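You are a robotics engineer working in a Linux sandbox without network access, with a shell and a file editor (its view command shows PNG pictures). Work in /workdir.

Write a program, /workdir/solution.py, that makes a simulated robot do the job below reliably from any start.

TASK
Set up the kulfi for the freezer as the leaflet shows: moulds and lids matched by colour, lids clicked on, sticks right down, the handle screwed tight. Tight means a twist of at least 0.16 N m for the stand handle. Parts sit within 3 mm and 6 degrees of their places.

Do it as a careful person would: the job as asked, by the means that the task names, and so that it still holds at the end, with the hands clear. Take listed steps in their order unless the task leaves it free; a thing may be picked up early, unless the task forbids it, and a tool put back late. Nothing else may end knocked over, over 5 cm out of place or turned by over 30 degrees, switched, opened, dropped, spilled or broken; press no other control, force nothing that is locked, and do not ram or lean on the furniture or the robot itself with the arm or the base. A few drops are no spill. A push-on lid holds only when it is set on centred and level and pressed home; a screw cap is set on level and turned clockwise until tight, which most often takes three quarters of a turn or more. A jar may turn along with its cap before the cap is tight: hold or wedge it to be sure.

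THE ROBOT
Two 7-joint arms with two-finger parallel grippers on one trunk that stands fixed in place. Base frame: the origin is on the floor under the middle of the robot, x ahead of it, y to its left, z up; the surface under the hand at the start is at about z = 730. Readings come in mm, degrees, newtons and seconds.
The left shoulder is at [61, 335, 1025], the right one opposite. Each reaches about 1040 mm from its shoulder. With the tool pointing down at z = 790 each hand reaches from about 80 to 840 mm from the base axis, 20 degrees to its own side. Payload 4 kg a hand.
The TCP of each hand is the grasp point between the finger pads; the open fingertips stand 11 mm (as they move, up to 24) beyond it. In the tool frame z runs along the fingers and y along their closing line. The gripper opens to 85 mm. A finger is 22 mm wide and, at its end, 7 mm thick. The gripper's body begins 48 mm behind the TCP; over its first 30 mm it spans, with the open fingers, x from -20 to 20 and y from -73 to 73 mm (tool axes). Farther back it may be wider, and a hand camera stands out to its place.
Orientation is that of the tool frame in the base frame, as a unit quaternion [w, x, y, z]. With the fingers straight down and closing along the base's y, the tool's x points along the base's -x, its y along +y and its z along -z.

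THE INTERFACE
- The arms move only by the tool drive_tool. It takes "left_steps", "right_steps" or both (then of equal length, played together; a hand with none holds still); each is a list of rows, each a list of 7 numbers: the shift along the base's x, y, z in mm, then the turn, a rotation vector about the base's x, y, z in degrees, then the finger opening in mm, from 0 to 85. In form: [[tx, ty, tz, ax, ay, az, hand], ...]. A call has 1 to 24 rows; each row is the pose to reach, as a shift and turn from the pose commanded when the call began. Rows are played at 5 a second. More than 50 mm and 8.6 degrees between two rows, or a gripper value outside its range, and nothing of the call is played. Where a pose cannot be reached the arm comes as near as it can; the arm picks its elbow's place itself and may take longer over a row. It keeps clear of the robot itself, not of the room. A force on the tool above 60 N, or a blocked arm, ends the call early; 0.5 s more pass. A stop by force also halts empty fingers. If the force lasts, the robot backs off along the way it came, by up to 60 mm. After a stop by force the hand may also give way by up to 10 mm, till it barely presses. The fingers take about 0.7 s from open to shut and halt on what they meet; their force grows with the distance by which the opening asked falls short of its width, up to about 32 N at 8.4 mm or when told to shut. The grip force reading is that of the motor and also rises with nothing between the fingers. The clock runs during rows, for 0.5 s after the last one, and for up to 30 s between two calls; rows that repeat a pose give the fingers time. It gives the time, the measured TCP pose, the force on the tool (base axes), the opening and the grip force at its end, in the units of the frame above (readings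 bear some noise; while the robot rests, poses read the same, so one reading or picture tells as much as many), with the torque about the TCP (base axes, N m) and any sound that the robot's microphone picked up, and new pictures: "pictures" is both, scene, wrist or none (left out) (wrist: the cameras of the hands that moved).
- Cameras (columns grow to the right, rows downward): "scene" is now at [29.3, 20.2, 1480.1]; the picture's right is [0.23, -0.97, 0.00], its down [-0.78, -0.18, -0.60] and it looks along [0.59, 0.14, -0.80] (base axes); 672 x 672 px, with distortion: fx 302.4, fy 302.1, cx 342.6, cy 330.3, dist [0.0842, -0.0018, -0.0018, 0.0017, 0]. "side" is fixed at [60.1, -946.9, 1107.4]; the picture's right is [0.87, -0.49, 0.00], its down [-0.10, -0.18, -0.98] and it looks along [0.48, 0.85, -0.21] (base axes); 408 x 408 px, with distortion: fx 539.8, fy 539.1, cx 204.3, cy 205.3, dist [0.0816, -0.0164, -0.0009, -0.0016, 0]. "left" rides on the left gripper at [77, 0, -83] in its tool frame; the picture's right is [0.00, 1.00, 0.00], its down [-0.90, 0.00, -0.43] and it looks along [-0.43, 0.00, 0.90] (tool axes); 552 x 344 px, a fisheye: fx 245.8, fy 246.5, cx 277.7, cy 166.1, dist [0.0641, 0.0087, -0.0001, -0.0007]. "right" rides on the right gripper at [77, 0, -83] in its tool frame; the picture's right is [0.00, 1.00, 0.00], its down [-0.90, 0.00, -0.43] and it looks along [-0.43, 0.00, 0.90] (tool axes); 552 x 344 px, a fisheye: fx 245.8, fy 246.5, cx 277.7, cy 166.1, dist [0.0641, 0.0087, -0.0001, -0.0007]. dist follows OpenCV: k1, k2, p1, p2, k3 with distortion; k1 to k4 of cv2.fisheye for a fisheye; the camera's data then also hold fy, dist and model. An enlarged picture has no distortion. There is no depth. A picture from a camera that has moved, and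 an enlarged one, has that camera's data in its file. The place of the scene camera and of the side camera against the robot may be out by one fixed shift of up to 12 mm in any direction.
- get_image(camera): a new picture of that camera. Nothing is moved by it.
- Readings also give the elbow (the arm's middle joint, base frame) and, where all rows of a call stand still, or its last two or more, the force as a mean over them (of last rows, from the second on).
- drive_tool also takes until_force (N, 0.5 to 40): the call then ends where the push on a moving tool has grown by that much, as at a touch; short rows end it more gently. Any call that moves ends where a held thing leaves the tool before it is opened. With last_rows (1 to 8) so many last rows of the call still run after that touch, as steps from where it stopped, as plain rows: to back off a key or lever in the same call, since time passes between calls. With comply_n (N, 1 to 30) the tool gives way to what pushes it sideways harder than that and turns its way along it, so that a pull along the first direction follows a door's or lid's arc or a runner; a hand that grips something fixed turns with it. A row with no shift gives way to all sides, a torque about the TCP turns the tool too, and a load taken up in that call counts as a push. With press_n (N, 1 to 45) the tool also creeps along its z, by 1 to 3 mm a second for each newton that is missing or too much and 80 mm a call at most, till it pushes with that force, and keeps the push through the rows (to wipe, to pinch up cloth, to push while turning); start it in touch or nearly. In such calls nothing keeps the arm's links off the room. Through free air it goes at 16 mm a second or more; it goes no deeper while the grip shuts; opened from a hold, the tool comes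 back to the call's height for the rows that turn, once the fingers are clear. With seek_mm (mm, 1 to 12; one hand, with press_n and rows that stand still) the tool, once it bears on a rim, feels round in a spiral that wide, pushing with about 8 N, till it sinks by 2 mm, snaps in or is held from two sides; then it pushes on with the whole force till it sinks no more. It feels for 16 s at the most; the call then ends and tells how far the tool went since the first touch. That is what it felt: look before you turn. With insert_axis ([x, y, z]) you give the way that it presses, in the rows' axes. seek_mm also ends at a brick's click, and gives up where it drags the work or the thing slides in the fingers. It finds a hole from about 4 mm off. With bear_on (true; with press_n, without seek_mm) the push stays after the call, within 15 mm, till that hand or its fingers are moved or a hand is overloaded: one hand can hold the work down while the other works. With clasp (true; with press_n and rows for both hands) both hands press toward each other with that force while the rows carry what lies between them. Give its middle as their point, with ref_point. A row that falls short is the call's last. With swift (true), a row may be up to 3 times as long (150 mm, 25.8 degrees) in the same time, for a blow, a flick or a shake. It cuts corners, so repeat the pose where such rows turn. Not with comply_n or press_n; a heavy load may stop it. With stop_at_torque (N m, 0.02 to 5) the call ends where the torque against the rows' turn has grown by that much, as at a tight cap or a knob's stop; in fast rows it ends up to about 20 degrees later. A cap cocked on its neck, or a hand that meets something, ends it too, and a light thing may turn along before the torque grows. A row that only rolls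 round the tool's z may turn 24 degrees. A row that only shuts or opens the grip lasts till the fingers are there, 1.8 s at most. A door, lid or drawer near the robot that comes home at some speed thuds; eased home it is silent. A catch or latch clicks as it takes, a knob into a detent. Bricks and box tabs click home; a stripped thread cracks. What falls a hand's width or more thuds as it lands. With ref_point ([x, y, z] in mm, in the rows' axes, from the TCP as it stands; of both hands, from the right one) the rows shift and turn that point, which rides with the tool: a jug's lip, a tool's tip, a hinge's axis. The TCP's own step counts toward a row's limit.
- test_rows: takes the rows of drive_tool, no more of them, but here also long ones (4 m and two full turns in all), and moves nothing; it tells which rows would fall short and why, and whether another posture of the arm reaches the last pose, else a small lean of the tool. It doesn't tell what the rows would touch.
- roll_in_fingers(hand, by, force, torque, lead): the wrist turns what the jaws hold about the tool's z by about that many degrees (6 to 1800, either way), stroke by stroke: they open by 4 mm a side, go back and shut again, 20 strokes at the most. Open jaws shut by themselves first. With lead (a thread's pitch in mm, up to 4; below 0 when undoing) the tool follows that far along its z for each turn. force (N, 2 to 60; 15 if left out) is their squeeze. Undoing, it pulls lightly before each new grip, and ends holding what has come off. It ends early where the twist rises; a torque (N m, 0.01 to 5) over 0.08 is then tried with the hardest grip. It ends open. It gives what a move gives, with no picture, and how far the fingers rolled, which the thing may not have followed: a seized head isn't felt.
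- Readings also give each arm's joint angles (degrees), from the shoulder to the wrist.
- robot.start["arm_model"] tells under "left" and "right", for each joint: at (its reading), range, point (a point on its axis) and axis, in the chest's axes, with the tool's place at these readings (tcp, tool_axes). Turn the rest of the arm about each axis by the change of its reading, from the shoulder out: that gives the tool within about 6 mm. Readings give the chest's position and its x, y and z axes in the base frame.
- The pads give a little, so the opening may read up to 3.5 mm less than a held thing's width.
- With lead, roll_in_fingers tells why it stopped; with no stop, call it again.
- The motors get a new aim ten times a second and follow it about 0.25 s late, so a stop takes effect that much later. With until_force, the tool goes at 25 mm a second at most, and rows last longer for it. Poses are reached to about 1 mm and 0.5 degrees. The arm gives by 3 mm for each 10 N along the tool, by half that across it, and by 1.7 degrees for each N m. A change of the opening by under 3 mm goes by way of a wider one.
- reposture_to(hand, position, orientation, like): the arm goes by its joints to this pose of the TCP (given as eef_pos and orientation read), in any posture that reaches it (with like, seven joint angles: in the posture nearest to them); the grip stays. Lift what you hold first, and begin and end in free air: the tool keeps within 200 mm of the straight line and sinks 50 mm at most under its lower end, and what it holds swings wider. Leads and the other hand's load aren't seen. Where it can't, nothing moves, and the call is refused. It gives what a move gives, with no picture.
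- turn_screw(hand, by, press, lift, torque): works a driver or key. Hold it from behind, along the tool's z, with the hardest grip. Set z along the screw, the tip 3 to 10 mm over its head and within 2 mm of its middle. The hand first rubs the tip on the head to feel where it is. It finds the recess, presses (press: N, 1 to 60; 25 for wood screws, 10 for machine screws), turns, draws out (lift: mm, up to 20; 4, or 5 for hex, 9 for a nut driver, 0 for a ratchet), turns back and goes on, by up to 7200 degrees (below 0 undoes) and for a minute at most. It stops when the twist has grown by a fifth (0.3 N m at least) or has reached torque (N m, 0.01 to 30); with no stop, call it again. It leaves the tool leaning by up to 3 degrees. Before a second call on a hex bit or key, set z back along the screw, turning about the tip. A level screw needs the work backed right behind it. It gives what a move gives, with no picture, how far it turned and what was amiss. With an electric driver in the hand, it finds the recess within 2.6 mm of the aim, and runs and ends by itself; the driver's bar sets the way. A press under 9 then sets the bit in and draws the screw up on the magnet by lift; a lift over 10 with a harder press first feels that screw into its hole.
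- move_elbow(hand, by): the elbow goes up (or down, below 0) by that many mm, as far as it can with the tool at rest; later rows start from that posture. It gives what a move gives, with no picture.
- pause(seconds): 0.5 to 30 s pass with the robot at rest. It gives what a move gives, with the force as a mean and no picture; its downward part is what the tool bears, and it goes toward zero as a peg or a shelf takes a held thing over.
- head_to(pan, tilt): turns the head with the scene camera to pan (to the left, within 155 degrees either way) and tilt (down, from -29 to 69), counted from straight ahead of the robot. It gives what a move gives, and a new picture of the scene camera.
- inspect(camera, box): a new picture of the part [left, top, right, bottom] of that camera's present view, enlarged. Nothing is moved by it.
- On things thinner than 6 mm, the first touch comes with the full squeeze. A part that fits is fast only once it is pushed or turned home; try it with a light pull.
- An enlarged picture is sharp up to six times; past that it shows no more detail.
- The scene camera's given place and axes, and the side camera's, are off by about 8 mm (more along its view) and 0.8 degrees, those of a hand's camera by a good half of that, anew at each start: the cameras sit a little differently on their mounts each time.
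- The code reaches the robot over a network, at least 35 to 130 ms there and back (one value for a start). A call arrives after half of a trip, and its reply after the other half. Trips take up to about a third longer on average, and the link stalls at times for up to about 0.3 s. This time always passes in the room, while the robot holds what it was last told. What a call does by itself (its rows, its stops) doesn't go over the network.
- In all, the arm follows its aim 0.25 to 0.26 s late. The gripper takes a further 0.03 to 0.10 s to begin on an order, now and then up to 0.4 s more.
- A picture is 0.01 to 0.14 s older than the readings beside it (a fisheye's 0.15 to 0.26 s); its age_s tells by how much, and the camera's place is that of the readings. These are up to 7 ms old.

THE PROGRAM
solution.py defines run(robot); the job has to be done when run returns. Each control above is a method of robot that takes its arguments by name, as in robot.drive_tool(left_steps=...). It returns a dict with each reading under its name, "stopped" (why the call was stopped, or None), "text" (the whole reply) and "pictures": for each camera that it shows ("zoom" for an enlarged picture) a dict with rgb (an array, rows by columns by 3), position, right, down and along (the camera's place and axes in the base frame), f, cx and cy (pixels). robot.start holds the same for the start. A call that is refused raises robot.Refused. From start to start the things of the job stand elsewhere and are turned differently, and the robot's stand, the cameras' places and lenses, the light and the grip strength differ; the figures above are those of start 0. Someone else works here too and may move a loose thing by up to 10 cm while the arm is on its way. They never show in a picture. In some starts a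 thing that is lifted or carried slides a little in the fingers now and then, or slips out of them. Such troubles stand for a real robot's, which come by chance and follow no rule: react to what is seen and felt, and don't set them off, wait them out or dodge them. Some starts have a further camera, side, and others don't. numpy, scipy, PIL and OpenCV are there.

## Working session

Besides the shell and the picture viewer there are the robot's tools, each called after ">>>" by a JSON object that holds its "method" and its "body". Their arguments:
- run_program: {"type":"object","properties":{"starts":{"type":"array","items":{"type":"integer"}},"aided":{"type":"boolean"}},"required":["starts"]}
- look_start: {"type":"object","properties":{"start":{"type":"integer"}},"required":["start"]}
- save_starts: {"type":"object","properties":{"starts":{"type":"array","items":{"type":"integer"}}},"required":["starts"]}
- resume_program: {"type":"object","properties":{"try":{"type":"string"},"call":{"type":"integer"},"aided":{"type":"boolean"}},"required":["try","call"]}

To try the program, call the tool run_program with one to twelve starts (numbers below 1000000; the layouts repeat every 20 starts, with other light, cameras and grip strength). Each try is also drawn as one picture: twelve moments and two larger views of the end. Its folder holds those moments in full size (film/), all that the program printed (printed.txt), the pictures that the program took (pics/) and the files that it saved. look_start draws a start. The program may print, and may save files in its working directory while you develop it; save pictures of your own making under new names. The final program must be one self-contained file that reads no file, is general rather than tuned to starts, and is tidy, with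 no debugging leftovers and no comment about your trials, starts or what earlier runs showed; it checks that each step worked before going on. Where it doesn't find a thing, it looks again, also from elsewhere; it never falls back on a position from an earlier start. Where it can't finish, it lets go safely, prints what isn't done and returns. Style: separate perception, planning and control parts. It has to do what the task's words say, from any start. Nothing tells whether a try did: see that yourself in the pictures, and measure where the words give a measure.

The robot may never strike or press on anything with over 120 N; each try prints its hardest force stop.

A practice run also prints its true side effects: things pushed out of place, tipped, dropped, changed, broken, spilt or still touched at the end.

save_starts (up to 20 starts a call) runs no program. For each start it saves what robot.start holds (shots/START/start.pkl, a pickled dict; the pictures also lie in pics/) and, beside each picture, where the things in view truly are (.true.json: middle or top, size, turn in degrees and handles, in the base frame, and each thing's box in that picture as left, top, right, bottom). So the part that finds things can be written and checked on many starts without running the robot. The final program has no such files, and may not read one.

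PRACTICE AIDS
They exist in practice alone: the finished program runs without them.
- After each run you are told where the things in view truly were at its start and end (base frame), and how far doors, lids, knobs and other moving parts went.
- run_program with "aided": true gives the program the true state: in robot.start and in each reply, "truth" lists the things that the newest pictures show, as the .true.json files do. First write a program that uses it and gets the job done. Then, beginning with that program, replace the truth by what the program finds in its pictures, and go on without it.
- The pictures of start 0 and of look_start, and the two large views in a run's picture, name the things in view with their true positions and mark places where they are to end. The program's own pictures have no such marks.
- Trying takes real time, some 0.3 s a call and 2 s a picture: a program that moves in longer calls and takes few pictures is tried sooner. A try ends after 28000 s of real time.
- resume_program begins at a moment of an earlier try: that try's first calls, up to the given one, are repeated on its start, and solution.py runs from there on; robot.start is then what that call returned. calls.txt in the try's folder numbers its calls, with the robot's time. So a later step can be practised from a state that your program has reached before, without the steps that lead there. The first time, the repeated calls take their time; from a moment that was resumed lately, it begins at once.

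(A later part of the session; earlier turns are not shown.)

```bash
cd /workdir/dev; cat src/50_job.py
```

```text
# ======================================================================================
# Control: the job
# ======================================================================================

SEARCH_AREA = grid(np.arange(450, 1060, 2.5), np.arange(-450, 780, 2.5))
STATIONS = {"left": [(600, 480, 1110, 0, 28, 0), (630, 330, 1090, 0, 8, 0), (600, 160, 1110, 0, 28, 0)],
            "right": [(630, -250, 1090, 0, 8, 0), (600, -160, 1110, 0, 28, 0), (620, -30, 1080, 0, 8, 0)]}
SIDESTEPS = [(0, 0, 0), (0, 0, 0), (-30, 70, 0), (-30, -70, 0), (-70, 0, -20)]      # to look again
PARKS = {"left": np.array([480, 430, 1060, 0, 0, 0.0]), "right": np.array([480, -430, 1060, 0, 0, 0.0])}
SETTLE = 3                                      # rows at rest before a picture
PATIENCE = 7                                    # mishaps in a row before the job is given up
PITCH = 1.25                                    # of the handle's thread
HOLD_DOWN = 9.0                                 # the push on the handle while it is turned
TIGHT = 0.32                                    # N m, with a good margin over the 0.16 asked for


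class Job:
    def __init__(self, robot):
        readings = dict(robot.start)
        self.failures = (Trouble, robot.Refused)
        self.hands = {side: Hand(robot, side, readings) for side in SIDES}
        self.shoulders = {side: hand.shoulder for side, hand in self.hands.items()}
        self.stand = Stand(TABLE * UP, 0.0)
        self.loose = []
        self.board = np.zeros((0, 4))
        self.calibrated = set()
        self.busy_side = SIDES[0]
        self.mishaps = 0                        # since a part was last put in

    # ---- getting about -----------------------------------------------------------------

    def scenery(self, *but):
        return [*self.stand.frame(), *self.stand.contents(), *(part for part in self.loose if part not in but)]

    def columns(self, *but):
        stud = (*self.stand.middle[:2], 14, TABLE + STUD_TOP)
        return np.r_[columns_of(self.scenery(*but)), [stud], self.board]

    def travel(self, hand, goal, floor=TRANSIT, **options):
        goal = np.array(goal, float)
        hand.go(*plan_way(hand.shoulder, hand.pose, goal, hand.body(), self.columns(), floor), **options)

    def straighten(self, hand, pose):
        """Goes to a pose in free air, and sees that the arm has its usual posture there."""
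        try:
            self.travel(hand, pose)
        except Trouble:
            if not hand.wound_up or hand.pose[2] < TRANSIT + 100:
                raise
        if hand.wound_up:
            hand.unwind(pose)

    def park(self, hand):
        if not hand.parked:
            self.straighten(hand, PARKS[hand.side])
            hand.parked = True

    def take_turn(self, side):
        """Gets the other hand out of the way."""
        for hand in self.hands.values():
            if hand.side != side:
                self.park(hand)
        self.busy_side = side
        return self.hands[side]

    # ---- looking round -----------------------------------------------------------------

    def survey(self):
        """Looks at the whole table with both hands and finds everything anew."""
        views = []
        for side in SIDES:
            hand = self.take_turn(side)
            hand.opening = 85.0
            for station in STATIONS[side]:
                self.travel(hand, shifted(station, SIDESTEPS[self.mishaps % len(SIDESTEPS)]), rest=SETTLE)
                views.append(hand.look())
            if side not in self.calibrated:
                self.calibrate(hand, views)
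        find_stand(views, self.stand, SEARCH_AREA)
        fit_stand(views, self.stand, windows=(5, 3, 2.5))
        self.board = find_board(views, self.stand, SEARCH_AREA)
        before, self.loose = self.loose, find_standing(views, self.stand, self.board, SEARCH_AREA)
        if self.mishaps:
            for part in self.loose:
                part.stray = all(other.stray or apart(other.foot, part.foot) > 6 for other in before)
            self.find_missing(views)

    def find_missing(self, views):
        """Looks for the parts of the step at hand that were not found standing."""
        kind = self.stand.wants()[0].kind
        wanted = [part for part in self.stand.wants() if part.kind == kind]
        missing = Counter(part.name for part in wanted) - Counter(part.name for part in self.loose)
        views = sorted(views, key=lambda view: apart(view.pose, self.stand.middle))
        for name in missing.elements():
            colour = next(part.colour for part in wanted if part.name == name)
            likely = [replace(seat.moved(rise * UP), colour=colour) for seat in wanted for rise in (0, 10)]
            part = find_fallen(views, likely, SEARCH_AREA, self.scenery(), self.board)
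            if part is not None:
                self.loose.append(replace(part, stray=True))

    def look_round(self, hand, centre, radius):
        """Pictures of a ball from three sides."""
        views, target = [], np.r_[centre[:2], TABLE + SEATS["ring"]]
        for distance, lean, spin in ((290, 5, 70), (250, 10, 0), (290, 5, -70)):
            pose = plan_look(hand.shoulder, hand.camera, target, distance, lean, spin)
            if pose is not None and clearance(pose, hand.body(), self.columns()) > 15:
                self.travel(hand, pose, rest=SETTLE)
                views.append(hand.look(centre, radius))
        return views

    def calibrate(self, hand, views):
        """Finds how the hand's camera sits on its mount, from the stand seen in several ways."""
        if not self.calibrated:
            find_stand(views, self.stand, SEARCH_AREA)
        views = [view for view in views if view.camera is hand.camera]
        views += self.look_round(hand, self.stand.middle + SEATS["ring"] * UP, 115)
        if not fit_stand(views, self.stand, calibrate=True, windows=(30, 20, 12, 6, 3, 2.5)):
            hand.camera.error = np.zeros(6)
            raise Trouble(f"the {hand.side} camera does not make out the stand")
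        self.calibrated.add(hand.side)

    def refind_stand(self, hand):
        """Looks for the stand from higher up, round where it last was."""
        rings = self.stand.middle + SEATS["ring"] * UP
        lean = int(max(hand.pose[4], 20))
        pose = plan_look(hand.shoulder, hand.camera, rings + 50 * bearing(180), 400, lean, 0)
        self.travel(hand, STATIONS[hand.side][-1] if pose is None else pose, rest=SETTLE)
        view = hand.look(size=300)
        span = np.arange(-220, 221, 2.5)
        find_stand([view], self.stand, grid(rings[0] + span, rings[1] + span))
        fit_stand([view], self.stand)

    def examine(self, part):
        """Looks closely at a part that has moved. Returns it as it is seen to stand or lie."""
        hand = self.take_turn(min(SIDES, key=lambda side: apart(self.shoulders[side], part.middle)))
        hand.opening = 85.0
        views, others = self.look_round(hand, part.middle, 95), self.scenery(part)
        seen = None
        if views and part.tilt < 10 and part.foot[2] < TABLE + 10:
            seen = fit_standing(views, part, others)
        if views and (seen is None or seen.score < 0.65):
            span = np.arange(-80, 81, 2.5)
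            seen = find_fallen(views, [part], grid(part.middle[0] + span, part.middle[1] + span), others, self.board)
        if seen is None:
            raise Trouble(f"the {part.name} cannot be made out")
        self.loose.remove(part)
        self.loose.append(replace(seen, stray=True))
        return self.loose[-1]

    # ---- taking a part -----------------------------------------------------------------

    def pick(self, hand, part, yaw, lean):
        """Takes a standing part by its top."""
        others = self.scenery(part)
        hand.opening = GRIPS[part.kind].wide
        self.travel(hand, hover_pose(part, yaw, lean, 48), rest=SETTLE)
        view = hand.look(part.at(0.85 * part.length), 55)
        seen = fit_standing([view], find_near(view, part, others, hidden_below(part), 14), others)
        if seen.score < 0.5:
            raise Trouble(f"the {part.name} is no longer where it was seen")
        self.grasp(hand, seen, yaw, lean)
        self.loose.remove(part)
        if part.kind != "lid":
            hand.go(shifted(hand.aim, (RACK_HEIGHT + 5) * way_out(seen)), step=7)

    def grasp(self, hand, part, yaw, lean):
        hand.go(hover_pose(part, yaw, lean, 36), grip_pose(part, yaw, lean), step=10, until_force=6)
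        hand.close_on(part, GRIPS[part.kind].height, GRIPS[part.kind].width)

    def pick_up(self, hand, way):
        """Takes a fallen part so that its top is left free."""
        hand.opening = way.opening
        self.travel(hand, backed(way.pose, 50))
        hand.go(backed(way.pose, 8), step=10, until_force=5)
        if hand.follow([backed(way.pose, -3 if way.part.kind == "stick" else 0)], step=1.5, until_force=3):
            hand.drive([shifted(hand.pose, 0.5 * UP)] * 2)
        hand.close_on(way.part, way.height, 2 * way.part.radius_at(way.height))
        hand.go(shifted(hand.aim, 30 * UP), step=7)

    def hand_over(self, giver, taker, lean):
        """Passes a part on, so that the other hand has it by its top."""
        offer, yaw = plan_meeting(giver.side, giver.load, lean)
        self.travel(giver, offer, rest=SETTLE)
        part, grip = giver.held, GRIPS[giver.load.kind]
        taker.opening = grip.wide
        self.travel(taker, hover_pose(part, yaw, lean, 130))
        taker.go(hover_pose(part, yaw, lean, 55), step=25, rest=SETTLE)
        view = taker.look(part.at(0.7 * part.length), 65)
        axes = tool_axes(giver.pose)
        seen = find_held(view, part, giver.pose[:3] + 15 * axes[:, 2], axes, ())
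        self.grasp(taker, seen if seen.score > 0.5 else part, yaw, lean)
        taker.source = (Part(part.kind, part.colour, np.r_[giver.source[0].middle[:2], TABLE]), PARKS[taker.side])
        giver.set_fingers(giver.gap + 14)
        giver.back_off(90)
        self.take_turn(taker.side)
        self.straighten(taker, PARKS[taker.side] * [1.1, 0.3, 1, 1, 1, 1])

    def put_back(self, hand):
        """Sets the load down where it was taken from."""
        home, pose = hand.source
        self.travel(hand, placing_pose(hand.shoulder, pose, hand.load, home.foot + (RACK_HEIGHT + 6) * UP, home.axis))
        hand.lower(home.foot[2])
        if home.kind != "lid" and home.tilt < 10 and hand.held.foot[2] > home.foot[2] + 20:
            hand.press(6, seek_mm=5)
            hand.lower(home.foot[2])
        hand.let_go()

    # ---- putting it in -----------------------------------------------------------------

    def measure_load(self, hand, view):
        """Measures how the load sits in the fingers. Returns how far its foot was off."""
        before, height = hand.held, GRIPS[hand.load.kind].height
        if before.kind == "stick":
            slid = before.moved(-find_slide(view, before) * before.axis)
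            held = find_tip(hand.look(slid.foot, 48), slid, slid.at(height))
        else:
            held = find_held(view, before, before.at(height), tool_axes(hand.pose), self.scenery())
        if held.score > (0.3 if before.kind == "stick" else 0.5):
            hand.held = held
        return float(np.linalg.norm(hand.held.foot - before.foot))

    def measure_seat(self, hand, view, slot):
        """The load as it would be when seated, or None if its place does not show."""
        kind = hand.load.kind
        if kind in ("mould", "handle"):
            return self.stand.seat(kind, slot) if fit_stand([view], self.stand, [hand.held]) else None
        fit_stand([view], self.stand, [hand.held])
        seat = self.stand.seat(kind, slot)
        if kind == "stick":
            view = hand.look((hand.held.foot + seat.at(GRIPS[kind].entry)) / 2, 48)
        mark = find_seated(view, self.stand, STEPS[STEPS.index(kind) - 1], slot, [*self.loose, hand.held])
        return replace(seat, foot=np.r_[mark.foot[:2], seat.foot[2]]) if mark.score > 0.6 else None

    def sight(self, hand, slot, pose):
        """Stops short of the seat to measure both it and the load. Returns the load as seated."""
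        kind, grip = hand.load.kind, GRIPS[hand.load.kind]
        for _ in range(5):
            seat = self.stand.seat(kind, slot)
            post = placing_pose(hand.shoulder, pose, hand.load,
                                seat.at(grip.entry + 22) - grip.standoff * bearing(pose[3]))
            post[2] = max(post[2], clear_height(post, hand.body(), self.columns(), TRANSIT - 15))
            self.travel(hand, post, rest=SETTLE)
            view = hand.look(size=330)
            off = self.measure_load(hand, view)
            seat = self.measure_seat(hand, view, slot)
            if seat is None:
                self.refind_stand(hand)
            elif off < 4:
                return seat
        raise Trouble(f"the place for the {hand.load.name} cannot be made out")

    def insert(self, hand, seat, pose, feel):
        """Lowers the load into its seat. Returns whether it got right down."""
        grip = GRIPS[seat.kind]
        entry = seat.at(grip.entry + 4)
        hand.heard_snap = False
        above = placing_pose(hand.shoulder, pose, hand.load, entry)
        self.travel(hand, shifted(above, 18 * UP), floor=TABLE + RACK_HEIGHT, step=25)
        if not hand.follow([above], step=5, until_force=4):
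            hand.trim(entry, 1.2 if seat.kind == "mould" else 0.7)

        def proud():
            return hand.held.foot[2] - seat.foot[2]

        touched = hand.lower(seat.foot[2])
        if seat.kind == "lid":
            if touched and not hand.heard_snap:
                hand.press(15, **({"seek_mm": 3} if feel else {}))
            if touched and not hand.heard_snap and proud() < 7:
                hand.press(21)
            return hand.heard_snap
        allowed = 8 if seat.kind == "handle" else 4
        if feel and allowed < proud() < grip.entry + 3:
            hand.press(9, seek_mm=4)
            touched = hand.lower(seat.foot[2])
        if seat.kind == "stick" and touched and allowed <= proud() < 22:
            hand.press(9)                       # so deep in, only the mould's bottom can stop it
            return True
        return touched and -3.5 < proud() < allowed

    def put_in(self, hand, slot, pose):
        kind = hand.load.kind
        for attempt in range(4):
            seat = self.sight(hand, slot, pose)
            if self.insert(hand, seat, pose, feel=attempt > 1):
                break
        else:
            raise Trouble(f"the {seat.name} does not go into its place")
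        if kind == "handle":
            self.screw(hand)
            self.stand.has_handle = True
        else:
            self.stand.slots[slot].append(kind)
        self.mishaps = 0
        hand.let_go()

    # ---- the handle --------------------------------------------------------------------

    def screw(self, hand):
        """Turns the handle, which is held on the stud, clockwise in strokes till it is tight.

        The hand presses down while it turns, which keeps the stand from turning along.
        """
        grip, handle = GRIPS["handle"], self.stand.seat("handle", None)
        lean = hand.pose[4]
        level = grip_pose(hand.held, 0, lean)[2]
        ahead, stroke = heading(hand.shoulder, handle.foot), screw_stroke(hand.shoulder, handle, lean)
        first, last = ahead + stroke / 2, ahead - stroke / 2
        turned = 0.0
        while turned < 2700:
            start = hand.pose[3]
            stopped = hand.press(HOLD_DOWN, self.round_knob(hand, last, 8), stop_at_torque=0.22)
            turned += start - hand.pose[3]
            if stopped and self.tighten(hand, last - 25):
                return
            if hand.pose[3] < last + 15:
                hand.set_fingers(grip.loose)
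                goal = at_height(grip_pose(handle, first, lean), level - turned / 360 * PITCH)
                yaws = np.linspace(hand.pose[3], first, 14)[1:]
                hand.drive([at_height(grip_pose(handle, yaw, lean), goal[2]) for yaw in yaws] + [goal],
                           swift=True)
                hand.set_fingers(0)
                hand.held = handle.moved((hand.pose - grip_pose(handle, first, lean))[:3] * UP)
        raise Trouble("the handle does not come tight")

    def round_knob(self, hand, yaw, step):
        """Poses that take the hand round the handle's axis to this yaw."""
        start, axis = hand.aim, hand.held.at(GRIPS["handle"].height)
        count = min(24, int(np.ceil(abs(yaw - start[3]) / step)))
        return [np.r_[axis + turn_by(turn * UP) @ (start[:3] - axis), start[3] + turn, start[4:]]
                for turn in np.linspace(0, yaw - start[3], count + 1)[1:]]

    def tighten(self, hand, limit):
        """Turns on in small steps. Returns whether the twist got to TIGHT."""
        for _ in range(12):
            if hand.pose[3] < limit:
                break
            hand.press(HOLD_DOWN, self.round_knob(hand, hand.aim[3] - 2.5, 3) * 4)
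            if hand.read("wrist_torque")[2] > TIGHT:
                return True
        return False

    # ---- the whole ---------------------------------------------------------------------

    def transfer(self, parts):
        """Puts one of these standing parts in."""
        plan = plan_transfer(self.shoulders, self.stand, parts, self.columns, self.busy_side)
        if plan is None:
            raise Trouble(f"no {parts[0].kind} can be got at")
        hand = self.take_turn(plan.side)
        self.pick(hand, plan.part, plan.yaw, plan.lean)
        self.put_in(hand, plan.slot, plan.put)

    def rescue(self, part):
        """Puts a fallen part in: one hand picks it up, and the other takes it by its top."""
        plan = plan_rescue(self.shoulders, self.stand, part, self.columns(part))
        if plan is None:
            raise Trouble(f"the fallen {part.name} cannot be got at")
        way, put = plan
        giver, taker = self.take_turn(way.side), self.hands[put.side]
        self.loose.remove(part)
        self.pick_up(giver, way)
        self.hand_over(giver, taker, put.lean)
        self.put_in(taker, put.slot, put.put)

    def put_next_in(self):
        """Does one part of the first step that is not done. Parts that have moved come first."""
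        kind = self.stand.wants()[0].kind
        parts = [part for part in self.loose if part.kind == kind]
        if not parts:
            raise Trouble(f"no {kind} is in sight")
        stray = next((part for part in parts if part.stray), None)
        if stray is None:
            self.transfer(parts)
            return
        part = self.examine(stray)
        if part.tilt < FALLEN:
            self.transfer([part])
        else:
            self.rescue(part)

    def clear_hands(self):
        """Sets down what is held and parks both hands, an empty one first."""
        for hand in sorted(self.hands.values(), key=lambda hand: hand.load is not None):
            if hand.load is not None:
                self.put_back(hand)
            elif not hand.parked:
                if hand.opening == 0:
                    hand.set_fingers(min(85.0, hand.gap + 12))
                hand.back_off(40)
            self.park(hand)

    def do_all(self):
        while self.stand.wants() and self.mishaps < PATIENCE:
            try:
                if self.mishaps:
                    self.clear_hands()
                self.survey()
                while self.stand.wants():
                    self.put_next_in()
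            except self.failures as trouble:
                print(f"Mishap: {trouble}")
                self.mishaps += 1
        try:
            self.clear_hands()
        except self.failures as trouble:
            print(f"Mishap: {trouble}")
        missing = Counter(part.name for part in self.stand.wants())
        print("Not done: " + ", ".join(f"{count} x {name}" for name, count in missing.items()) if missing else "Done.")


def run(robot):
    Job(robot).do_all()
```

```bash
cd /workdir/dev; cat src/30_planning.py
```

```text
# ======================================================================================
# Planning: which hand, which grip and which way, clear of everything that was seen
# ======================================================================================

WRIST = 309.5                                   # from the TCP back to the wrist joint
REACH = 727.0                                   # from the shoulder to the wrist joint
UPPER_ARM, FOREARM = 420.0, 315.0
STEEPEST = 78.0                                 # the upper arm flips round where it is upright
TRANSIT = TABLE + 128                           # the top of the tallest thing that may be moved
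FALLEN = 40.0                                   # a part that tilts more is not taken by its top
MEETING = np.array([575, 0, TABLE + 240])       # about where a part changes hands


@dataclass(frozen=True)
class Grip:
    height: float                               # of the grip, above the part's foot
    depth: float                                # of the grip, beyond the TCP
    width: float                                # the opening that is read with the part held
    wide: float                                 # the opening for coming down over the part
    loose: float                                # the opening for letting go
    entry: float                                # how far above its seat the part first meets it
    standoff: float                             # how far back the hand stands to see the seat
    ceiling: float                              # the TCP's greatest height on the way
    lean: float                                 # the lean that is liked best
    lower: tuple                                # heights of grips that leave its top free


GRIPS = {"mould": Grip(86, 4, 39.5, 58, 50, 51, 45, TABLE + 232, 15, (40, 30, 20)),
         "lid": Grip(6.5, 0, 48, 62, 55, 10.5, 60, TABLE + 172, 15, (5.5,)),
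         "stick": Grip(113, 10, 5.7, 22, 16, 72, 11, TABLE + 298, 10, (55, 40, 70, 25)),
         "handle": Grip(109, 12, 30.6, 48, 44, 13, 125, TABLE + 296, 5, (60, 45, 75))}


def grip_offset(kind, lean):
    """Where the grip lies in the tool frame. A lid is taken with the pads' lowest corner."""
    grip = GRIPS[kind]
    if kind != "lid":
        return np.array([0.0, 0.0, grip.depth])
    across = -7 * min(1.0, lean / 35)
    below = grip.height - 2.0 - (11 + across) * np.sin(np.radians(lean))
    return np.array([across, 0.0, fingertip(grip.width) - below / np.cos(np.radians(lean))])


def way_out(part):
    """The direction in which a part is come at and drawn out."""
    return UP if part.kind in ("stick", "handle") and part.tilt < 10 else part.axis


def grip_pose(part, yaw, lean):
    """The pose that takes a part by its top. Yaw and lean count as if the part stood upright."""
    axes = turn_between(UP, way_out(part)) @ tool_axes([0, 0, 0, yaw, lean, 0])
    point = part.at(GRIPS[part.kind].height)
    if part.kind == "stick":                    # the pads set it upright in its hole
        point = point + axes[:, 1] * (axes[:, 1] @ (part.at(12) - point))
    return pose_from(point - axes @ grip_offset(part.kind, lean), axes, yaw)


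def hover_pose(part, yaw, lean, distance):
    """The grip's pose, drawn back till the TCP is this far over the part's top."""
    pose, out = grip_pose(part, yaw, lean), way_out(part)
    return shifted(pose, ((part.at(part.length) - pose[:3]) @ out + distance) * out)


def shifted(pose, shift):
    return pose + np.r_[shift, 0, 0, 0]


def backed(pose, distance):
    return shifted(pose, -distance * tool_axes(pose)[:, 2])


def at_height(pose, height):
    return np.r_[pose[:2], height, pose[3:]]


def pose_from(position, axes, near_yaw):
    yaw, pitch, roll = Rotation.from_matrix(axes * [1, -1, -1]).as_euler("ZYX", degrees=True)
    return np.r_[position, near_yaw + (yaw - near_yaw + 180) % 360 - 180, -pitch, roll]


def heading(shoulder, point):
    return float(np.degrees(np.arctan2(point[1] - shoulder[1], point[0] - shoulder[0])))


def stretch(shoulder, pose):
    return float(np.linalg.norm(pose[:3] - WRIST * tool_axes(pose)[:, 2] - shoulder))


def steepness(shoulder, pose):
    """How steeply the upper arm rises."""
    reach = min(stretch(shoulder, pose), REACH)
    rise = pose[2] - WRIST * tool_axes(pose)[2, 2] - shoulder[2]
    bend = np.clip((UPPER_ARM ** 2 + reach ** 2 - FOREARM ** 2) / (2 * UPPER_ARM * reach), -1, 1)
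    return float(np.degrees(np.arcsin(rise / reach) + np.arccos(bend)))


def wrist_bend(shoulder, pose):
    """How far the tool is turned down or aside from the forearm. Near 0 the wrist flips round."""
    fingers = tool_axes(pose)[:, 2]
    wrist, rise = pose[:3] - WRIST * fingers, np.radians(steepness(shoulder, pose))
    outward = bearing(heading(shoulder, wrist))
    forearm = unit(wrist - shoulder - UPPER_ARM * (np.cos(rise) * outward + np.sin(rise) * UP))
    hinge = np.cross(UP, outward)
    down = np.arctan2(np.cross(forearm, fingers) @ hinge, forearm @ fingers)
    return float(np.degrees(down + 0.7 * abs(fingers @ hinge)))


def gripper_points(gap):
    """Points on the faces of the gripper's boxes, in the tool frame."""
    points = []
    for low, high in gripper_boxes(gap):
        spacing = 7 if high[2] > -30 else 16
        counts = np.ceil((high - low) / spacing).astype(int) + 1
        cells = np.stack(np.meshgrid(*map(np.linspace, low, high, counts)), -1).reshape(-1, 3)
        points.append(cells[((cells == low) | (cells == high)).any(1)])
    return np.concatenate(points)


def columns_of(parts):
    """Upright columns (x, y, radius, top) that enclose the parts and their racks."""
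    columns = []
    for part in parts:
        if part.tilt > 10:
            columns += [(*part.at(h)[:2], part.radius + 2, part.at(h)[2] + part.radius)
                        for h in np.linspace(0, part.length, 9)]
        elif part.kind == "lid":
            columns += [(*part.foot[:2], part.radius, part.foot[2] + 12),
                        (*part.foot[:2], 9, part.foot[2] + part.length)]
        else:
            top = part.at(part.length)
            columns.append((*top[:2], part.radius + apart(top, part.foot) / 2, top[2]))
            if part.kind == "stick":
                columns.append((*part.foot[:2], 27, TABLE + RACK_HEIGHT))
    return np.array(columns).reshape(-1, 4)


def gaps_to(points, columns):
    """How far each point is beside and above each of the columns that are near."""
    low, high = points.min(0) - 60, points.max(0) + 60
    near = columns[((columns[:, :2] + columns[:, 2:3] > low[:2])
                    & (columns[:, :2] - columns[:, 2:3] < high[:2])).all(1)]
    beside = np.hypot(points[:, :1] - near[:, 0], points[:, 1:2] - near[:, 1]) - near[:, 2]
    return beside, points[:, 2:] - near[:, 3]


def clearance(pose, body, columns):
    """The least distance of the tool's points from the columns, at this pose and above it."""
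    points = body @ tool_axes(pose).T + pose[:3]
    points = points[points[:, 2] < columns[:, 3].max() + 30]
    return float(np.maximum(*gaps_to(points, columns)).min(initial=30)) if len(points) else 30.0


def ways_to_grip(shoulders, part, gap, columns):
    """{(side, lean): (cost, yaw)}: the best turn of the hand for each lean that will do."""
    body, ways = gripper_points(gap), {}
    for side, shoulder in shoulders.items():
        for lean in range(0, 56, 5):
            best = (np.inf, None)
            for turn in sorted(range(-130, 131, 10), key=abs):
                yaw = heading(shoulder, part.foot) + turn
                pose = grip_pose(part, yaw, lean)
                highest = at_height(pose, GRIPS[part.kind].ceiling)
                reach = max(stretch(shoulder, pose), stretch(shoulder, highest))
                cost = 0.03 * abs(turn) + 0.3 * max(0, abs(turn) - 90) + 0.1 * max(0.0, reach - 690)
                cost += 0.5 * max(0.0, steepness(shoulder, highest) - STEEPEST)
                if reach < REACH and cost < best[0]:
                    room = clearance(pose, body, columns)
                    cost += 0.12 * max(0.0, 12 - room) ** 2
                    if room > 0.5 and cost < best[0]:
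                        best = (cost, yaw)
            if best[1] is not None:
                ways[side, lean] = best
    return ways


def screw_stroke(shoulder, handle, lean):
    """The widest stroke in which the hand can turn the handle at this lean (0: none)."""
    ahead = heading(shoulder, handle.foot)
    for stroke in (180, 120, 90, 60):
        ends = [grip_pose(handle, ahead + side * stroke / 2, lean) for side in (-1, 1)]
        if max(stretch(shoulder, shifted(pose, 6 * UP)) for pose in ends) < REACH - 15:
            return stroke
    return 0


@dataclass
class Transfer:
    cost: float
    side: str
    lean: float
    slot: int
    put: np.ndarray                             # the hand's pose with the part seated
    part: Part = None
    yaw: float = 0.0                            # of the hand as it takes the part


def ways_to_seat(shoulders, stand, kind, slot, columns):
    """The transfers into one seat, so far without a part."""
    grip, seat, ways = GRIPS[kind], stand.seat(kind, slot), []
    for (side, lean), (cost, yaw) in ways_to_grip(shoulders, seat, grip.loose, columns).items():
        cost += 0.15 * abs(lean - grip.lean) + 0.01 * max(0, lean - grip.lean - 10) ** 2
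        if kind == "handle":
            cost += 900 / (screw_stroke(shoulders[side], seat, lean) + 0.1)
        ways.append(Transfer(cost, side, lean, slot, grip_pose(seat, yaw, lean)))
    return [way for way in ways if way.cost < 900]


def plan_transfer(shoulders, stand, parts, columns_without, busy_side):
    """Pairs parts of one kind with the empty seats, and returns the easiest transfer of them."""
    kind = parts[0].kind
    slots = stand.vacancies(kind)
    takes = [ways_to_grip(shoulders, part, GRIPS[kind].wide, columns_without(part)) for part in parts]
    puts = [ways_to_seat(shoulders, stand, kind, slot, columns_without(*parts)) for slot in slots]
    costs, transfers = np.full((len(parts), len(slots)), 1e3), {}
    for i, j in np.ndindex(costs.shape):
        for put in puts[j] if parts[i].name == stand.seat(kind, slots[j]).name else ():
            cost, yaw = takes[i].get((put.side, put.lean), (np.inf, 0))
            cost += put.cost + 1.5 * (put.side != busy_side)
            if cost < costs[i, j]:
                costs[i, j] = cost
                transfers[i, j] = replace(put, cost=cost, part=parts[i], yaw=yaw)
    chosen = [transfers[pair] for pair in zip(*linear_sum_assignment(costs)) if pair in transfers]
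    return min(chosen, key=lambda transfer: transfer.cost, default=None)


def in_tool(part, pose):
    return part.moved(-pose[:3], tool_axes(pose).T, pose[:3])


def plan_meeting(side, load, lean):
    """The pose in which a hand offers its load, and the yaw at which the other hand takes it.

    The two tools form a V with their fingers crosswise, tipped back to make up for the lean.
    """
    angle = np.degrees(np.arctan2(load.axis[0], -load.axis[2]))
    yaw = np.sign(angle) * (90 if side == "right" else -90)
    tipped = turn_by([0, 0.8 * lean * np.cos(np.radians(angle / 2)) ** 0.5, 0])
    axes = tipped @ tool_axes([0, 0, 0, yaw, np.clip(angle / 2, -72, 72), 0])
    meeting = MEETING + [2 * lean * min(1.0, (angle / 120) ** 2), 0, 0]
    pose = pose_from(meeting - axes @ load.at(GRIPS[load.kind].height), axes, yaw)
    return pose, heading(np.zeros(3), tipped[:, 0] @ turn_between(UP, axes @ load.axis))


def room_at_meeting(side, load, gap, lean):
    """How near the grippers come to each other as the load changes hands."""
    give, yaw = plan_meeting(side, load, lean)
    take = grip_pose(load.moved(give[:3], tool_axes(give)), yaw, lean)
    points = gripper_points(GRIPS[load.kind].wide) @ tool_axes(take).T + take[:3]
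    points = ((points - give[:3]) @ tool_axes(give))[:, None]
    low, high = gripper_boxes(gap).transpose(1, 0, 2)
    return float(np.linalg.norm(np.maximum(0, np.maximum(low - points, points - high)), axis=2).min())


@dataclass
class PickUp:
    cost: float
    side: str
    part: Part
    height: float                               # of the grip, from the part's foot
    opening: float
    pose: np.ndarray


def ways_to_pick_up(side, shoulder, part):
    """Grips on a fallen part that leave its top free, whatever may be in their way."""
    slim = part.kind == "stick"                 # the pads reach the table, and turn it into line
    down, ahead = heading(np.zeros(3), -UP @ part.axes), heading(shoulder, part.middle)
    leans = [sign * lean for lean in (*range(60, 121, 10), *range(140, 180, 10)) for sign in (-1, 1)]
    ways = []
    for spin, lean, skew in product(range(0, 360, 10), leans, range(-45, 46, 15) if slim else [0]):
        axes = turn_by(skew * UP) @ part.axes @ tool_axes([0, 0, 0, down + spin, lean, 0])
        slope = np.radians(min(abs(abs(lean) - 90), 30))
        for index, height in enumerate(GRIPS[part.kind].lower if axes[2, 2] < -0.7 else ()):
            width = 2 * part.radius_at(height)
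            opening = width + 15 + 25 * np.tan(np.radians(abs(skew)))
            under = 11 * abs(axes[2, 0]) + ((width if slim else opening) / 2 + 7.5) * abs(axes[2, 1])
            under += part.lowest + (0.3 if slim else 2.5) - part.at(height)[2]
            depth = max(11.0, fingertip(width) - under / axes[2, 2])
            bite = (fingertip(width) - depth) * np.cos(slope) + 11 * np.sin(slope)
            pose = pose_from(part.at(height) - depth * axes[:, 2], axes, ahead)
            reach = stretch(shoulder, shifted(backed(pose, 50), 70 * UP))
            if bite > (2.2 if slim else 5) and reach < REACH and abs(pose[3] - ahead) < 150:
                cost = 0.5 * index + 0.05 * abs(skew) + 8 * (1 + axes[2, 2]) + 1.0 * (lean > 0)
                cost += 0.3 * max(0, 10 - bite) + 0.1 * max(0.0, reach - 690)
                cost += 0.004 * abs(pose[3] - ahead) + 0.04 * max(0, abs(lean) - 150)
                cost += 0.15 * max(0.0, 30 - wrist_bend(shoulder, pose))
                if abs(lean) < 130 or height < 25:
                    ways.append(PickUp(cost, side, part, height, opening, pose))
    return ways


def plan_rescue(shoulders, stand, part, columns):
    """How one hand picks a fallen part up and the other seats it: (PickUp, Transfer), or None."""
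    slots = [slot for slot in stand.vacancies(part.kind) if stand.seat(part.kind, slot).name == part.name]
    puts = [put for slot in slots for put in ways_to_seat(shoulders, stand, part.kind, slot, columns)]
    columns = columns[columns[:, 3] > part.lowest + 3]
    plans = []
    for side, shoulder in shoulders.items():
        put = min((put for put in puts if put.side != side), key=lambda put: put.cost, default=None)
        for twin in [part, part.reversed()][:2 if part.kind == "stick" else 1] if put else ():
            plans += [(way.cost + 0.3 * put.cost, way, put) for way in ways_to_pick_up(side, shoulder, twin)]
    best = (np.inf, None)
    for cost, way, put in sorted(plans, key=lambda plan: plan[0]):
        if cost < best[0]:
            load = in_tool(squared_up(way.part, way.pose, way.height), way.pose)
            room = min(clearance(backed(way.pose, distance), gripper_points(way.opening), columns)
                       for distance in (0, 25, 50))
            between = room_at_meeting(way.side, load, 2 * part.radius_at(way.height), put.lean)
            cost += 0.1 * max(0.0, 10 - room) ** 2 + 0.05 * max(0.0, 20 - between) ** 2
            if room > 0.5 and between > 4 and cost < best[0]:
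                best = (cost, (way, put))
    return best[1]


def clear_height(pose, body, columns, floor):
    """The TCP's least height at which the tool's points pass well over all that is near."""
    points = body @ tool_axes(pose).T + pose[:3] * [1, 1, 0]
    points = points[points[:, 2] < 170]
    beside, above = gaps_to(points, columns)
    return 15 + max(floor - points[:, 2].min(), -above[beside < 12].min(initial=np.inf))


def drawn_in(shoulder, start, goal):
    """A waypoint between two poses, if the arm is too short for the straight line."""
    excess = max(stretch(shoulder, pose) for pose in np.linspace(start, goal, 9)[2:-2]) - REACH
    middle = (start + goal) / 2
    return [shifted(middle, -(1.5 * excess + 5) * bearing(heading(shoulder, middle)))] * int(excess > 3)


def plan_way(shoulder, start, goal, body, columns, floor):
    """Waypoints to a pose: up as far as need be, across, and straight down."""
    nearer, farther = sorted((start, goal), key=lambda pose: pose[0])
    ways = []
    for corners in ([start, goal], [start, np.r_[nearer[0], farther[1:]], goal]):
        height = max(clear_height(pose, body, columns, floor) for a, b in zip(corners, corners[1:])
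                     for pose in np.linspace(a, b, int(apart(a, b) / 15 + abs(b - a)[3:].max() / 8) + 2))
        way = [at_height(pose, max(pose[2], height)) for pose in corners]
        ways.append((height + 40 * len(corners), way + [goal]))
    way = min(ways, key=lambda way: way[0])[1]
    return way[:1] + [pose for a, b in zip(way, way[1:]) for pose in (*drawn_in(shoulder, a, b), b)]


def placing_pose(shoulder, pose, load, foot, axis=UP):
    """The pose next to the given one that has the load on a point, along the axis if in reach."""
    axes = tool_axes(pose)
    axes = turn_between(axes @ load.axis, axis) @ axes
    outward = bearing(heading(shoulder, foot) - 90)
    for tilt in range(20):
        tilted = turn_by(tilt * outward) @ axes
        pose = pose_from(foot - tilted @ load.foot, tilted, pose[3])
        if stretch(shoulder, pose) < REACH + 4:
            break
    return pose


def plan_look(shoulder, camera, target, distance, lean, spin):
    """A pose that has the target in the picture, leaning out farther if the reach needs it."""
    sight = camera.axes[2] - 0.14 * camera.axes[1]
    for lean in range(lean, 66, 5):
        axes = tool_axes([0, 0, 0, heading(shoulder, target), lean, 0]) @ turn_by(-spin * UP)
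        position = target - axes @ (camera.offset + distance * unit(sight))
        pose = pose_from(position, axes, 0.0)
        if stretch(shoulder, pose) < REACH - 25 and position[2] > TABLE + 190:
            return pose if steepness(shoulder, pose) < STEEPEST + 4 else None
    return None
```

```bash
cd /workdir/dev; cat src/40_control.py; cat dbg.py; cat hook_drop.py; cat off.py; cat build.sh; cat lg.sh
```

```text
# ======================================================================================
# Control: one hand
# ======================================================================================

GIVE = 0.6                                      # mm that the arm yields to a push of 1 N
EASY_POSTURE = [0, 25, 0, 85, 0, 70, 0]


class Hand:
    def __init__(self, robot, side, readings):
        self.robot, self.side, self.readings = robot, side, readings
        model = robot.start["arm_model"][side]
        chest = np.array(readings["chest axes"]).T
        self.shoulder = readings["chest position"] + chest @ model["point"][1]
        self.yaw = 0.0
        self.yaw = self.pose[3]
        middle_yaw = self.yaw - model["at"][6] * np.sign(model["axis"][6][2])
        self.yaw -= 360 * round(middle_yaw / 360)           # keeps the last joint off its ends
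        self.aim = self.pose                                # the pose that the arm was last told
        self.camera = Camera(robot.start["pictures"][side], self.pose)
        self.opening = min(self.gap, 85.0)
        self.load = None                                    # the part held, in the tool frame
        self.load_gap = 0.0                                 # the gap at which it was taken
        self.source = None                                  # that part where it was, and the grip
        self.parked = False
        self.heard_snap = False

    def read(self, name):
        return np.array(self.readings[f"{self.side}_{name}"], float)

    @property
    def pose(self):
        axes = Rotation.from_quat(np.roll(self.read("orientation"), -1)).as_matrix()
        return pose_from(self.read("eef_pos"), axes, self.yaw)

    @property
    def gap(self):
        return float(self.read("finger_gap"))

    @property
    def push(self):
        return float(self.read("wrist_force")[2])

    @property
    def wound_up(self):
        joints = self.read("joint angles")
        return min(joints[1], joints[5]) < 0 or np.abs(joints[[0, 2, 4]]).max() > 75

    @property
    def held(self):
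        pose = self.pose
        return self.load.moved(pose[:3], tool_axes(pose))

    @held.setter
    def held(self, part):
        self.load = in_tool(part, self.pose)

    def body(self):
        """Points on the gripper and on its load, in the tool frame."""
        if self.load is None:
            return gripper_points(self.opening)
        rims = [self.load.at(height) + self.load.radius * self.load.axes @ bearing(angle)
                for height in np.linspace(0, self.load.length, 6) for angle in range(0, 360, 30)]
        return np.r_[gripper_points(self.load_gap), rims]

    def drive(self, poses, **options):
        """Plays up to 24 poses as one call. Returns why it stopped, if it did."""
        back = tool_axes(self.aim).T
        rows = [[*(pose - self.aim)[:3], *Rotation.from_matrix(tool_axes(pose) @ back).as_rotvec(True),
                 self.opening] for pose in poses]
        reply = self.robot.drive_tool(**{f"{self.side}_steps": np.array(rows).tolist()}, **options)
        self.readings.update(reply)
        self.parked = False
        self.heard_snap |= any(sound in str(reply.get("heard")) for sound in ("snap", "click"))
        self.yaw = min(poses, key=lambda pose: abs((pose[3] - self.pose[3] + 180) % 360 - 180))[3]
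        miss = self.pose - poses[-1]
        if "press_n" in options:
            self.aim = np.r_[poses[-1][:2], self.pose[2] - GIVE * self.push, self.pose[3:]]
        elif reply["stopped"] or np.abs(miss).max() > 12:
            self.aim = self.pose
        else:
            self.aim = poses[-1] + 0.3 * miss * np.any(np.array(rows)[:, :6])
        if self.load is not None and self.gap < self.load_gap - 4:
            lost, self.load = self.load, None
            raise Trouble(f"the {lost.name} slipped out of the {self.side} hand")
        return reply["stopped"]

    def follow(self, waypoints, step=45.0, turn=8.0, rest=0, **options):
        """Goes through the waypoints in straight lines. Returns why it stopped short, if it did."""
        poses, last = [], self.aim
        for pose in waypoints:
            change = np.abs(pose - last)
            length = max(np.linalg.norm(change[:3]) / step, np.hypot(change[3] + change[5], change[4]) / turn)
            if length > 0.02 or pose is waypoints[-1]:
                poses += list(np.linspace(last, pose, int(length) + 2)[1:])
                poses += [pose] * (rest if pose is waypoints[-1] else 1)
                last = pose
        for first in range(0, len(poses), 24):
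            piece = poses[first:first + 24]
            stopped = self.drive(piece, **options)
            if stopped or np.abs(piece[-1] - self.pose)[:3].max() > 12 or turn_apart(piece[-1], self.pose) > 5:
                return stopped or "out of reach"
        return None

    def go(self, *waypoints, **options):
        stopped = self.follow(waypoints, **options)
        if stopped:
            raise Trouble(f"the {self.side} hand was stopped: {stopped}")

    def back_off(self, distance):
        """Draws the hand back along its fingers."""
        self.follow([backed(self.pose, distance)], step=20)

    def unwind(self, pose):
        """Takes the arm, by its joints, to a pose in free air with the elbow up and forward."""
        quaternion = np.roll(Rotation.from_matrix(tool_axes(pose)).as_quat(), 1)
        self.readings.update(self.robot.reposture_to(
            hand=self.side, position=pose[:3].tolist(), orientation=quaternion.tolist(), like=EASY_POSTURE))
        self.yaw = pose[3]
        self.aim = self.pose

    def trim(self, foot, tolerance):
        """Brings the load's foot over a point, more exactly than a single move does."""
        for _ in range(4):
            if apart(foot, self.held.foot) < tolerance:
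                break
            self.drive([shifted(self.aim, 0.7 * (foot - self.held.foot))] * 2)

    def set_fingers(self, opening):
        self.opening = opening
        if opening > 0:
            self.load = None
        self.drive([self.aim])

    def close_on(self, part, height, width):
        """Shuts the fingers on a part, which is that wide at that height."""
        self.set_fingers(0)
        if abs(self.gap - width) > 3.5:
            raise Trouble(f"the fingers did not close on the {part.name}")
        self.held = squared_up(part, self.pose, height)
        self.load_gap, self.source = self.gap, (self.held, self.pose)

    def lower(self, height):
        """Lowers the load till it touches, with its foot near this height. Returns whether it did."""
        drop = self.held.foot[2] - height + 9
        return bool(self.follow([shifted(self.aim, -drop * UP)], step=2.5 if drop < 30 else 4.5, until_force=4))

    def let_go(self):
        self.set_fingers(GRIPS[self.load.kind].loose)
        self.drive([shifted(self.pose, rise * UP) for rise in (10, 35)])
        self.aim = self.pose

    def press(self, force, poses=None, **options):
        """Presses straight down, in place or while it goes through the poses."""
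        return self.drive(poses or [self.aim] * 8, press_n=force, insert_axis=[0, 0, -1], **options)

    def look(self, centre=None, radius=0.0, size=280):
        """An enlarged picture of a ball, or else of a square of this size from the far edge."""
        middle = int(self.camera.lens["cx"])
        box = [middle - size // 2, 0, middle + size // 2, size]
        if centre is not None:
            box = self.camera.box_round(self.pose, centre, radius)
        picture = self.robot.inspect(camera=self.side, box=box)["pictures"]["zoom"]
        return View(picture, self.camera, self.pose, self.gap)




# ---------------- development hooks ----------------
import pickle as _pk, time as _tm, traceback as _tb, json as _js
np.set_printoptions(suppress=True, precision=2, linewidth=220)
_LOG = open("log.txt", "w"); _S = {"n": 0, "r": None, "aided": False, "t0": _tm.time()}
def _log(*a):
    print("%6.1f" % (_S["r"]["t"] if _S["r"] else 0), *a, file=_LOG, flush=True)
def _p(p): return "%s(%.1f,%.1f,%.1f t%.1f s%.2f)" % (p.name, *p.foot, p.tilt, p.score)
_drive = Hand.drive
def _drive2(self, poses, **o):
    _S["r"] = self.readings
    try:
        out = _drive(self, poses, **o)
    finally:
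        r = self.readings
        extra = [l[:150] for l in r["text"].split("\n") if not l.startswith(("t:", "left_", "right_", "chest", "head pan")) and "joints allow" not in l]
        _log(" drive", self.side[0], len(poses), o or "", "->", np.round(self.pose, 1), "miss", np.round((poses[-1] - self.pose)[:3], 1), "gap", float(self.read("finger_gap")), "F", self.read("wrist_force"), "Tz", float(self.read("wrist_torque")[2]), "elb", self.read("joint angles").astype(int), *extra)
    return out
Hand.drive = _drive2
_look = Hand.look
def _look2(self, *a, **k):
    v = _look(self, *a, **k); _S["n"] += 1; v.n = _S["n"]
    cv2.imwrite("v%03d.png" % v.n, v.picture["rgb"][:, :, ::-1])
    _pk.dump(dict(pic={k: x for k, x in v.picture.items() if k != "rgb"}, side=self.side, pose=v.pose, gap=v.gap, error=self.camera.error, load=None if self.load is None else vars(self.held), job=_state()), open("v%03d.pkl" % v.n, "wb"))
    _log("LOOK", v.n); return v
Hand.look = _look2
def _state():
    j = _S.get("job")
    return j and dict(stand=vars(j.stand), loose=[vars(p) for p in j.loose], board=j.board, errors={s: h.camera.error for s, h in j.hands.items()})
_init = Job.__init__
def _init2(self, robot):
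    _init(self, robot); _S["job"] = self
Job.__init__ = _init2
_fit = fit
def fit(views, parts, *a, **k):
    r = _fit(views, parts, *a, **k)
    if _S.get("quiet"): pass
    elif len(parts) > 1: _log("   fit", [v.n for v in views], _p(r[0]), "moved", np.round(r[0].foot - parts[0].foot, 1), np.array([p.score for p in r]), views[0].camera.error if k.get("calibrate") else "")
    elif len(views) < 3 and "windows" in k and k["windows"] != (7, 4, 2.5, 2.5): _log("   fit", [v.n for v in views], _p(r[0]), "moved", np.round(r[0].foot - parts[0].foot, 1), "axis", np.round(np.degrees(r[0].axis[:2]), 1))
    return r
def _held(f):
    def g(view, part, *a):
        r = f(view, part, *a); ax = a[1] if len(a) > 1 else tool_axes(view.pose)
        _log("   HELD", view.n, _p(r), "foot off (tool)", np.round((r.foot - part.foot) @ ax, 1), "turn", np.round(np.degrees(np.cross(part.axis, r.axis)) @ ax, 1)); return r
    return g
find_held, find_tip = _held(find_held), _held(find_tip)
def _wrap(name, show=lambda self, r: ""):
    if not hasattr(Job, name): return
    f = getattr(Job, name)
    def g(self, *a, **k):
        _log(">>", name, *[_p(x) if isinstance(x, Part) else x.side if isinstance(x, Hand) else np.round(x, 1) if isinstance(x, np.ndarray) else x if isinstance(x, (int, str, float)) else "" for x in a])
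        try: r = f(self, *a, **k)
        except Exception as e:
            _log("!!", name, type(e).__name__, e); raise
        _log("<<", name, show(self, r)); return r
    setattr(Job, name, g)
_wrap("survey", lambda s, r: "stand %s %.1f board %d " % (s.stand.middle, s.stand.yaw, len(s.board)) + " ".join(_p(p) for p in s.loose))
for _n in ("pick", "put_in", "insert", "screw", "tighten", "inspect", "pick_up", "hand_over", "clear_hands", "grasp", "put_back", "sight", "refind_stand"): _wrap(_n)
_wrap("examine", lambda s, r: _p(r) + " mid %s axis %s" % (r.middle, r.axis))
_plan_rescue = plan_rescue
def plan_rescue(*a):
    t = _tm.time(); r = _plan_rescue(*a)
    _log("   RESCUE", r and (r[0].side, "h", r[0].height, "open", round(r[0].opening), np.round(r[0].pose, 1), "cost", round(r[0].cost, 1), "axis(tool)", np.round(in_tool(r[0].part, r[0].pose).axis, 2), "slot", r[1].slot, "lean", r[1].lean), "%.0f s" % (_tm.time() - t)); return r
_find_fallen = find_fallen
def find_fallen(*a):
    t = _tm.time(); _S["quiet"] = True; r = _find_fallen(*a); _S["quiet"] = False
    _log("   FALLEN", [v.n for v in a[0]], r and (_p(r), np.round(r.middle, 1), np.round(r.axis, 2)), "%.0f s" % (_tm.time() - t)); return r
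_run = run
def run(robot):
    try: _run(robot)
    except Exception:
        _log(_tb.format_exc()); print(_tb.format_exc()[-150:])
    _log("real", _tm.time() - _S["t0"])
class _Spy:
    def __init__(s, r): s.__dict__["r"] = r; s.__dict__["seen"] = {}
    def __getattr__(s, n):
        f = getattr(s.r, n)
        if not callable(f) or n == "Refused": return f
        def g(*a, **k):
            out = f(*a, **k); _S["calls"] = _S.get("calls", 0) + 1
            try:
                T = out.get("truth") or []
                T = T["things"] if isinstance(T, dict) else T
                ch = []
                for t in T:
                    p = np.array(t["centre"], float); old = s.seen.setdefault(t["name"], [])
                    if not any(np.linalg.norm(o - p) < 1.8 for o in old):
                        ch.append("%s(%d,%d,%d y%d t%d)" % (t["name"].replace(" kulfi", "").replace("kulfi ", ""), *p, t["yaw"], t["tilt"])); old.append(p)
                if ch: _log("   TRUTH call", _S["calls"], *ch)
            except Exception as e: _log("truth?", repr(e), str(out.get("truth"))[:300])
            return out
        return g
_run2 = run
def run(robot): _run2(_Spy(robot))

# ---- drop test: a short job in which every part is let fall once ----
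_SCRIPT = ["-mould", "-mould", "lid!", "lid", "stick", "stick", "handle"]
_D = {"dropped": False, "rng": None}
_wants = Stand.wants
Stand.wants = lambda self: sorted(_wants(self), key=lambda p: p.kind != _SCRIPT[0].strip("-!")) if _SCRIPT else []
_wts = ways_to_seat
def ways_to_seat(shoulders, stand, kind, slot, columns):
    if kind in ("lid", "stick") and STEPS[STEPS.index(kind) - 1] not in stand.slots[slot]: return []
    return _wts(shoulders, stand, kind, slot, columns)
_put_in = Job.put_in
def _put_in2(self, hand, slot, pose):
    if _D["rng"] is None: _D["rng"] = np.random.default_rng(int(abs(hand.camera.offset[0] * 1e6 + self.stand.middle[0] * 1e3)))
    rng = _D["rng"]
    if not _D["dropped"] and not _SCRIPT[0].startswith("-"):
        _D["dropped"] = True
        f = rng.uniform(0.15, 0.9); goal = hand.pose + f * (pose - hand.pose)
        goal[0] = max(goal[0], 600)
        if _SCRIPT[0].endswith("!"): goal[4] = 70; goal[0] -= 40
        goal[2] = clear_height(goal, hand.body(), self.columns(), TRANSIT)
        self.travel(hand, goal)
        _log("   DROP", _p(hand.held))
        hand.set_fingers(hand.gap + 10); hand.drive([hand.aim] * 5)
        raise Trouble("dropped for the test")
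    _put_in(self, hand, slot, pose)
    _SCRIPT.pop(0); _D["dropped"] = False
Job.put_in = _put_in2
PATIENCE = 4
import sys,glob,json,time,pickle
import numpy as np
np.set_printoptions(suppress=True,precision=2,linewidth=200)
for f in sorted(glob.glob('/workdir/dev/src/*.py')): exec(compile(open(f).read(),f,'exec'))
def loadpic(path):
    d=json.load(open(path[:-4]+'.json'))
    d={k:(np.array(v) if isinstance(v,list) else v) for k,v in d.items()}
    d['rgb']=cv2.imread(path)[:,:,::-1].copy(); return d
class Cam0:
    def __init__(s): s.error=np.zeros(6)
def toolpose(p):
    a=np.radians(25.5); y=p['right']; z=np.cos(a)*p['along']-np.sin(a)*p['down']; x=np.cross(y,z)
    R=np.c_[x,y,z]; e=Rotation.from_matrix(R*[1,-1,-1]).as_euler('ZYX',degrees=True)
    return np.r_[p['position']-R@[77,0,-83],e[0],-e[1],e[2]]
def mkview(path,cam,gap): p=loadpic(path); return View(p,cam,toolpose(p),gap)
def draw(view,parts,others=(),floor=-1e9,k=1):
    im=cv2.resize(view.picture['rgb'][:,:,::-1].copy(),None,fx=k,fy=k)
    for p in parts:
        pts,n=outline(p,view.eye,min(3,p.radius/1.5),[o for o in (*parts,*others) if o is not p],floor)
        if not len(pts): continue
        hid=view.behind_fingers(pts)
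        for q,h in zip(view.project(pts),hid): cv2.circle(im,tuple(int(x) for x in np.round((q+.5)*k-.5).clip(-999,9999)),1 if k>1 else 0,(0,0,255) if h else (255,255,0),-1)
    return im
def sheet(ims,cols,out='/workdir/dev/v/a.png',scale=1):
    ims=list(ims)+[np.zeros_like(ims[0])]*(-len(ims)%cols)
    cv2.imwrite(out,cv2.resize(np.vstack([np.hstack(ims[i:i+cols]) for i in range(0,len(ims),cols)]),None,fx=scale,fy=scale,interpolation=cv2.INTER_AREA))
def rundir(r): return glob.glob(f'/workdir/runs/{r}')[0]
def getview(d,n,cams=None):
    k=pickle.load(open(f'{rundir(d)}/v{n:03d}.pkl','rb')); pic=dict(k['pic'],rgb=cv2.imread(f'{rundir(d)}/v{n:03d}.png')[:,:,::-1].copy())
    if cams is None: c=Cam0(); c.error=k['error']
    else: c=cams[k['side']]
    v=View(pic,c,k['pose'],k['gap']); v.n=n; v.k=k; v.load=k['load'] and Part(**k['load'])
    if k['job']: v.stand=Stand(**k['job']['stand']); v.loose=[Part(**p) for p in k['job']['loose']]
    return v
def P_(p): return "%s(%.1f,%.1f,%.1f t%.1f s%.2f)" % (p.name, *p.foot, p.tilt, p.score)
#!/bin/bash
# build.sh [final] : joins the sources; without "final" the development hooks are appended
cd /workdir; cat dev/src/*.py > solution.py
[ "$1" = final ] || cat dev/dbg.py $1 >> solution.py
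python3 -m py_compile solution.py
#!/bin/bash
# lg.sh run from to : compact log
sed -n "${2:-1},${3:-9999}p" /workdir/runs/$1*/log.txt | sed "s/ elb \[[^]]*\]//; s/stopped in row \([0-9]*\) ([a-z]* hand): the force on the tool changed.*/TOUCH \1/; s/{'until_force': \([0-9.]*\)}/uf\1/; s/, 'insert_axis': \[0, 0, -1\]//; s/  */ /g; s/; the commanded.*//" | cut -c1-${W:-230}
```

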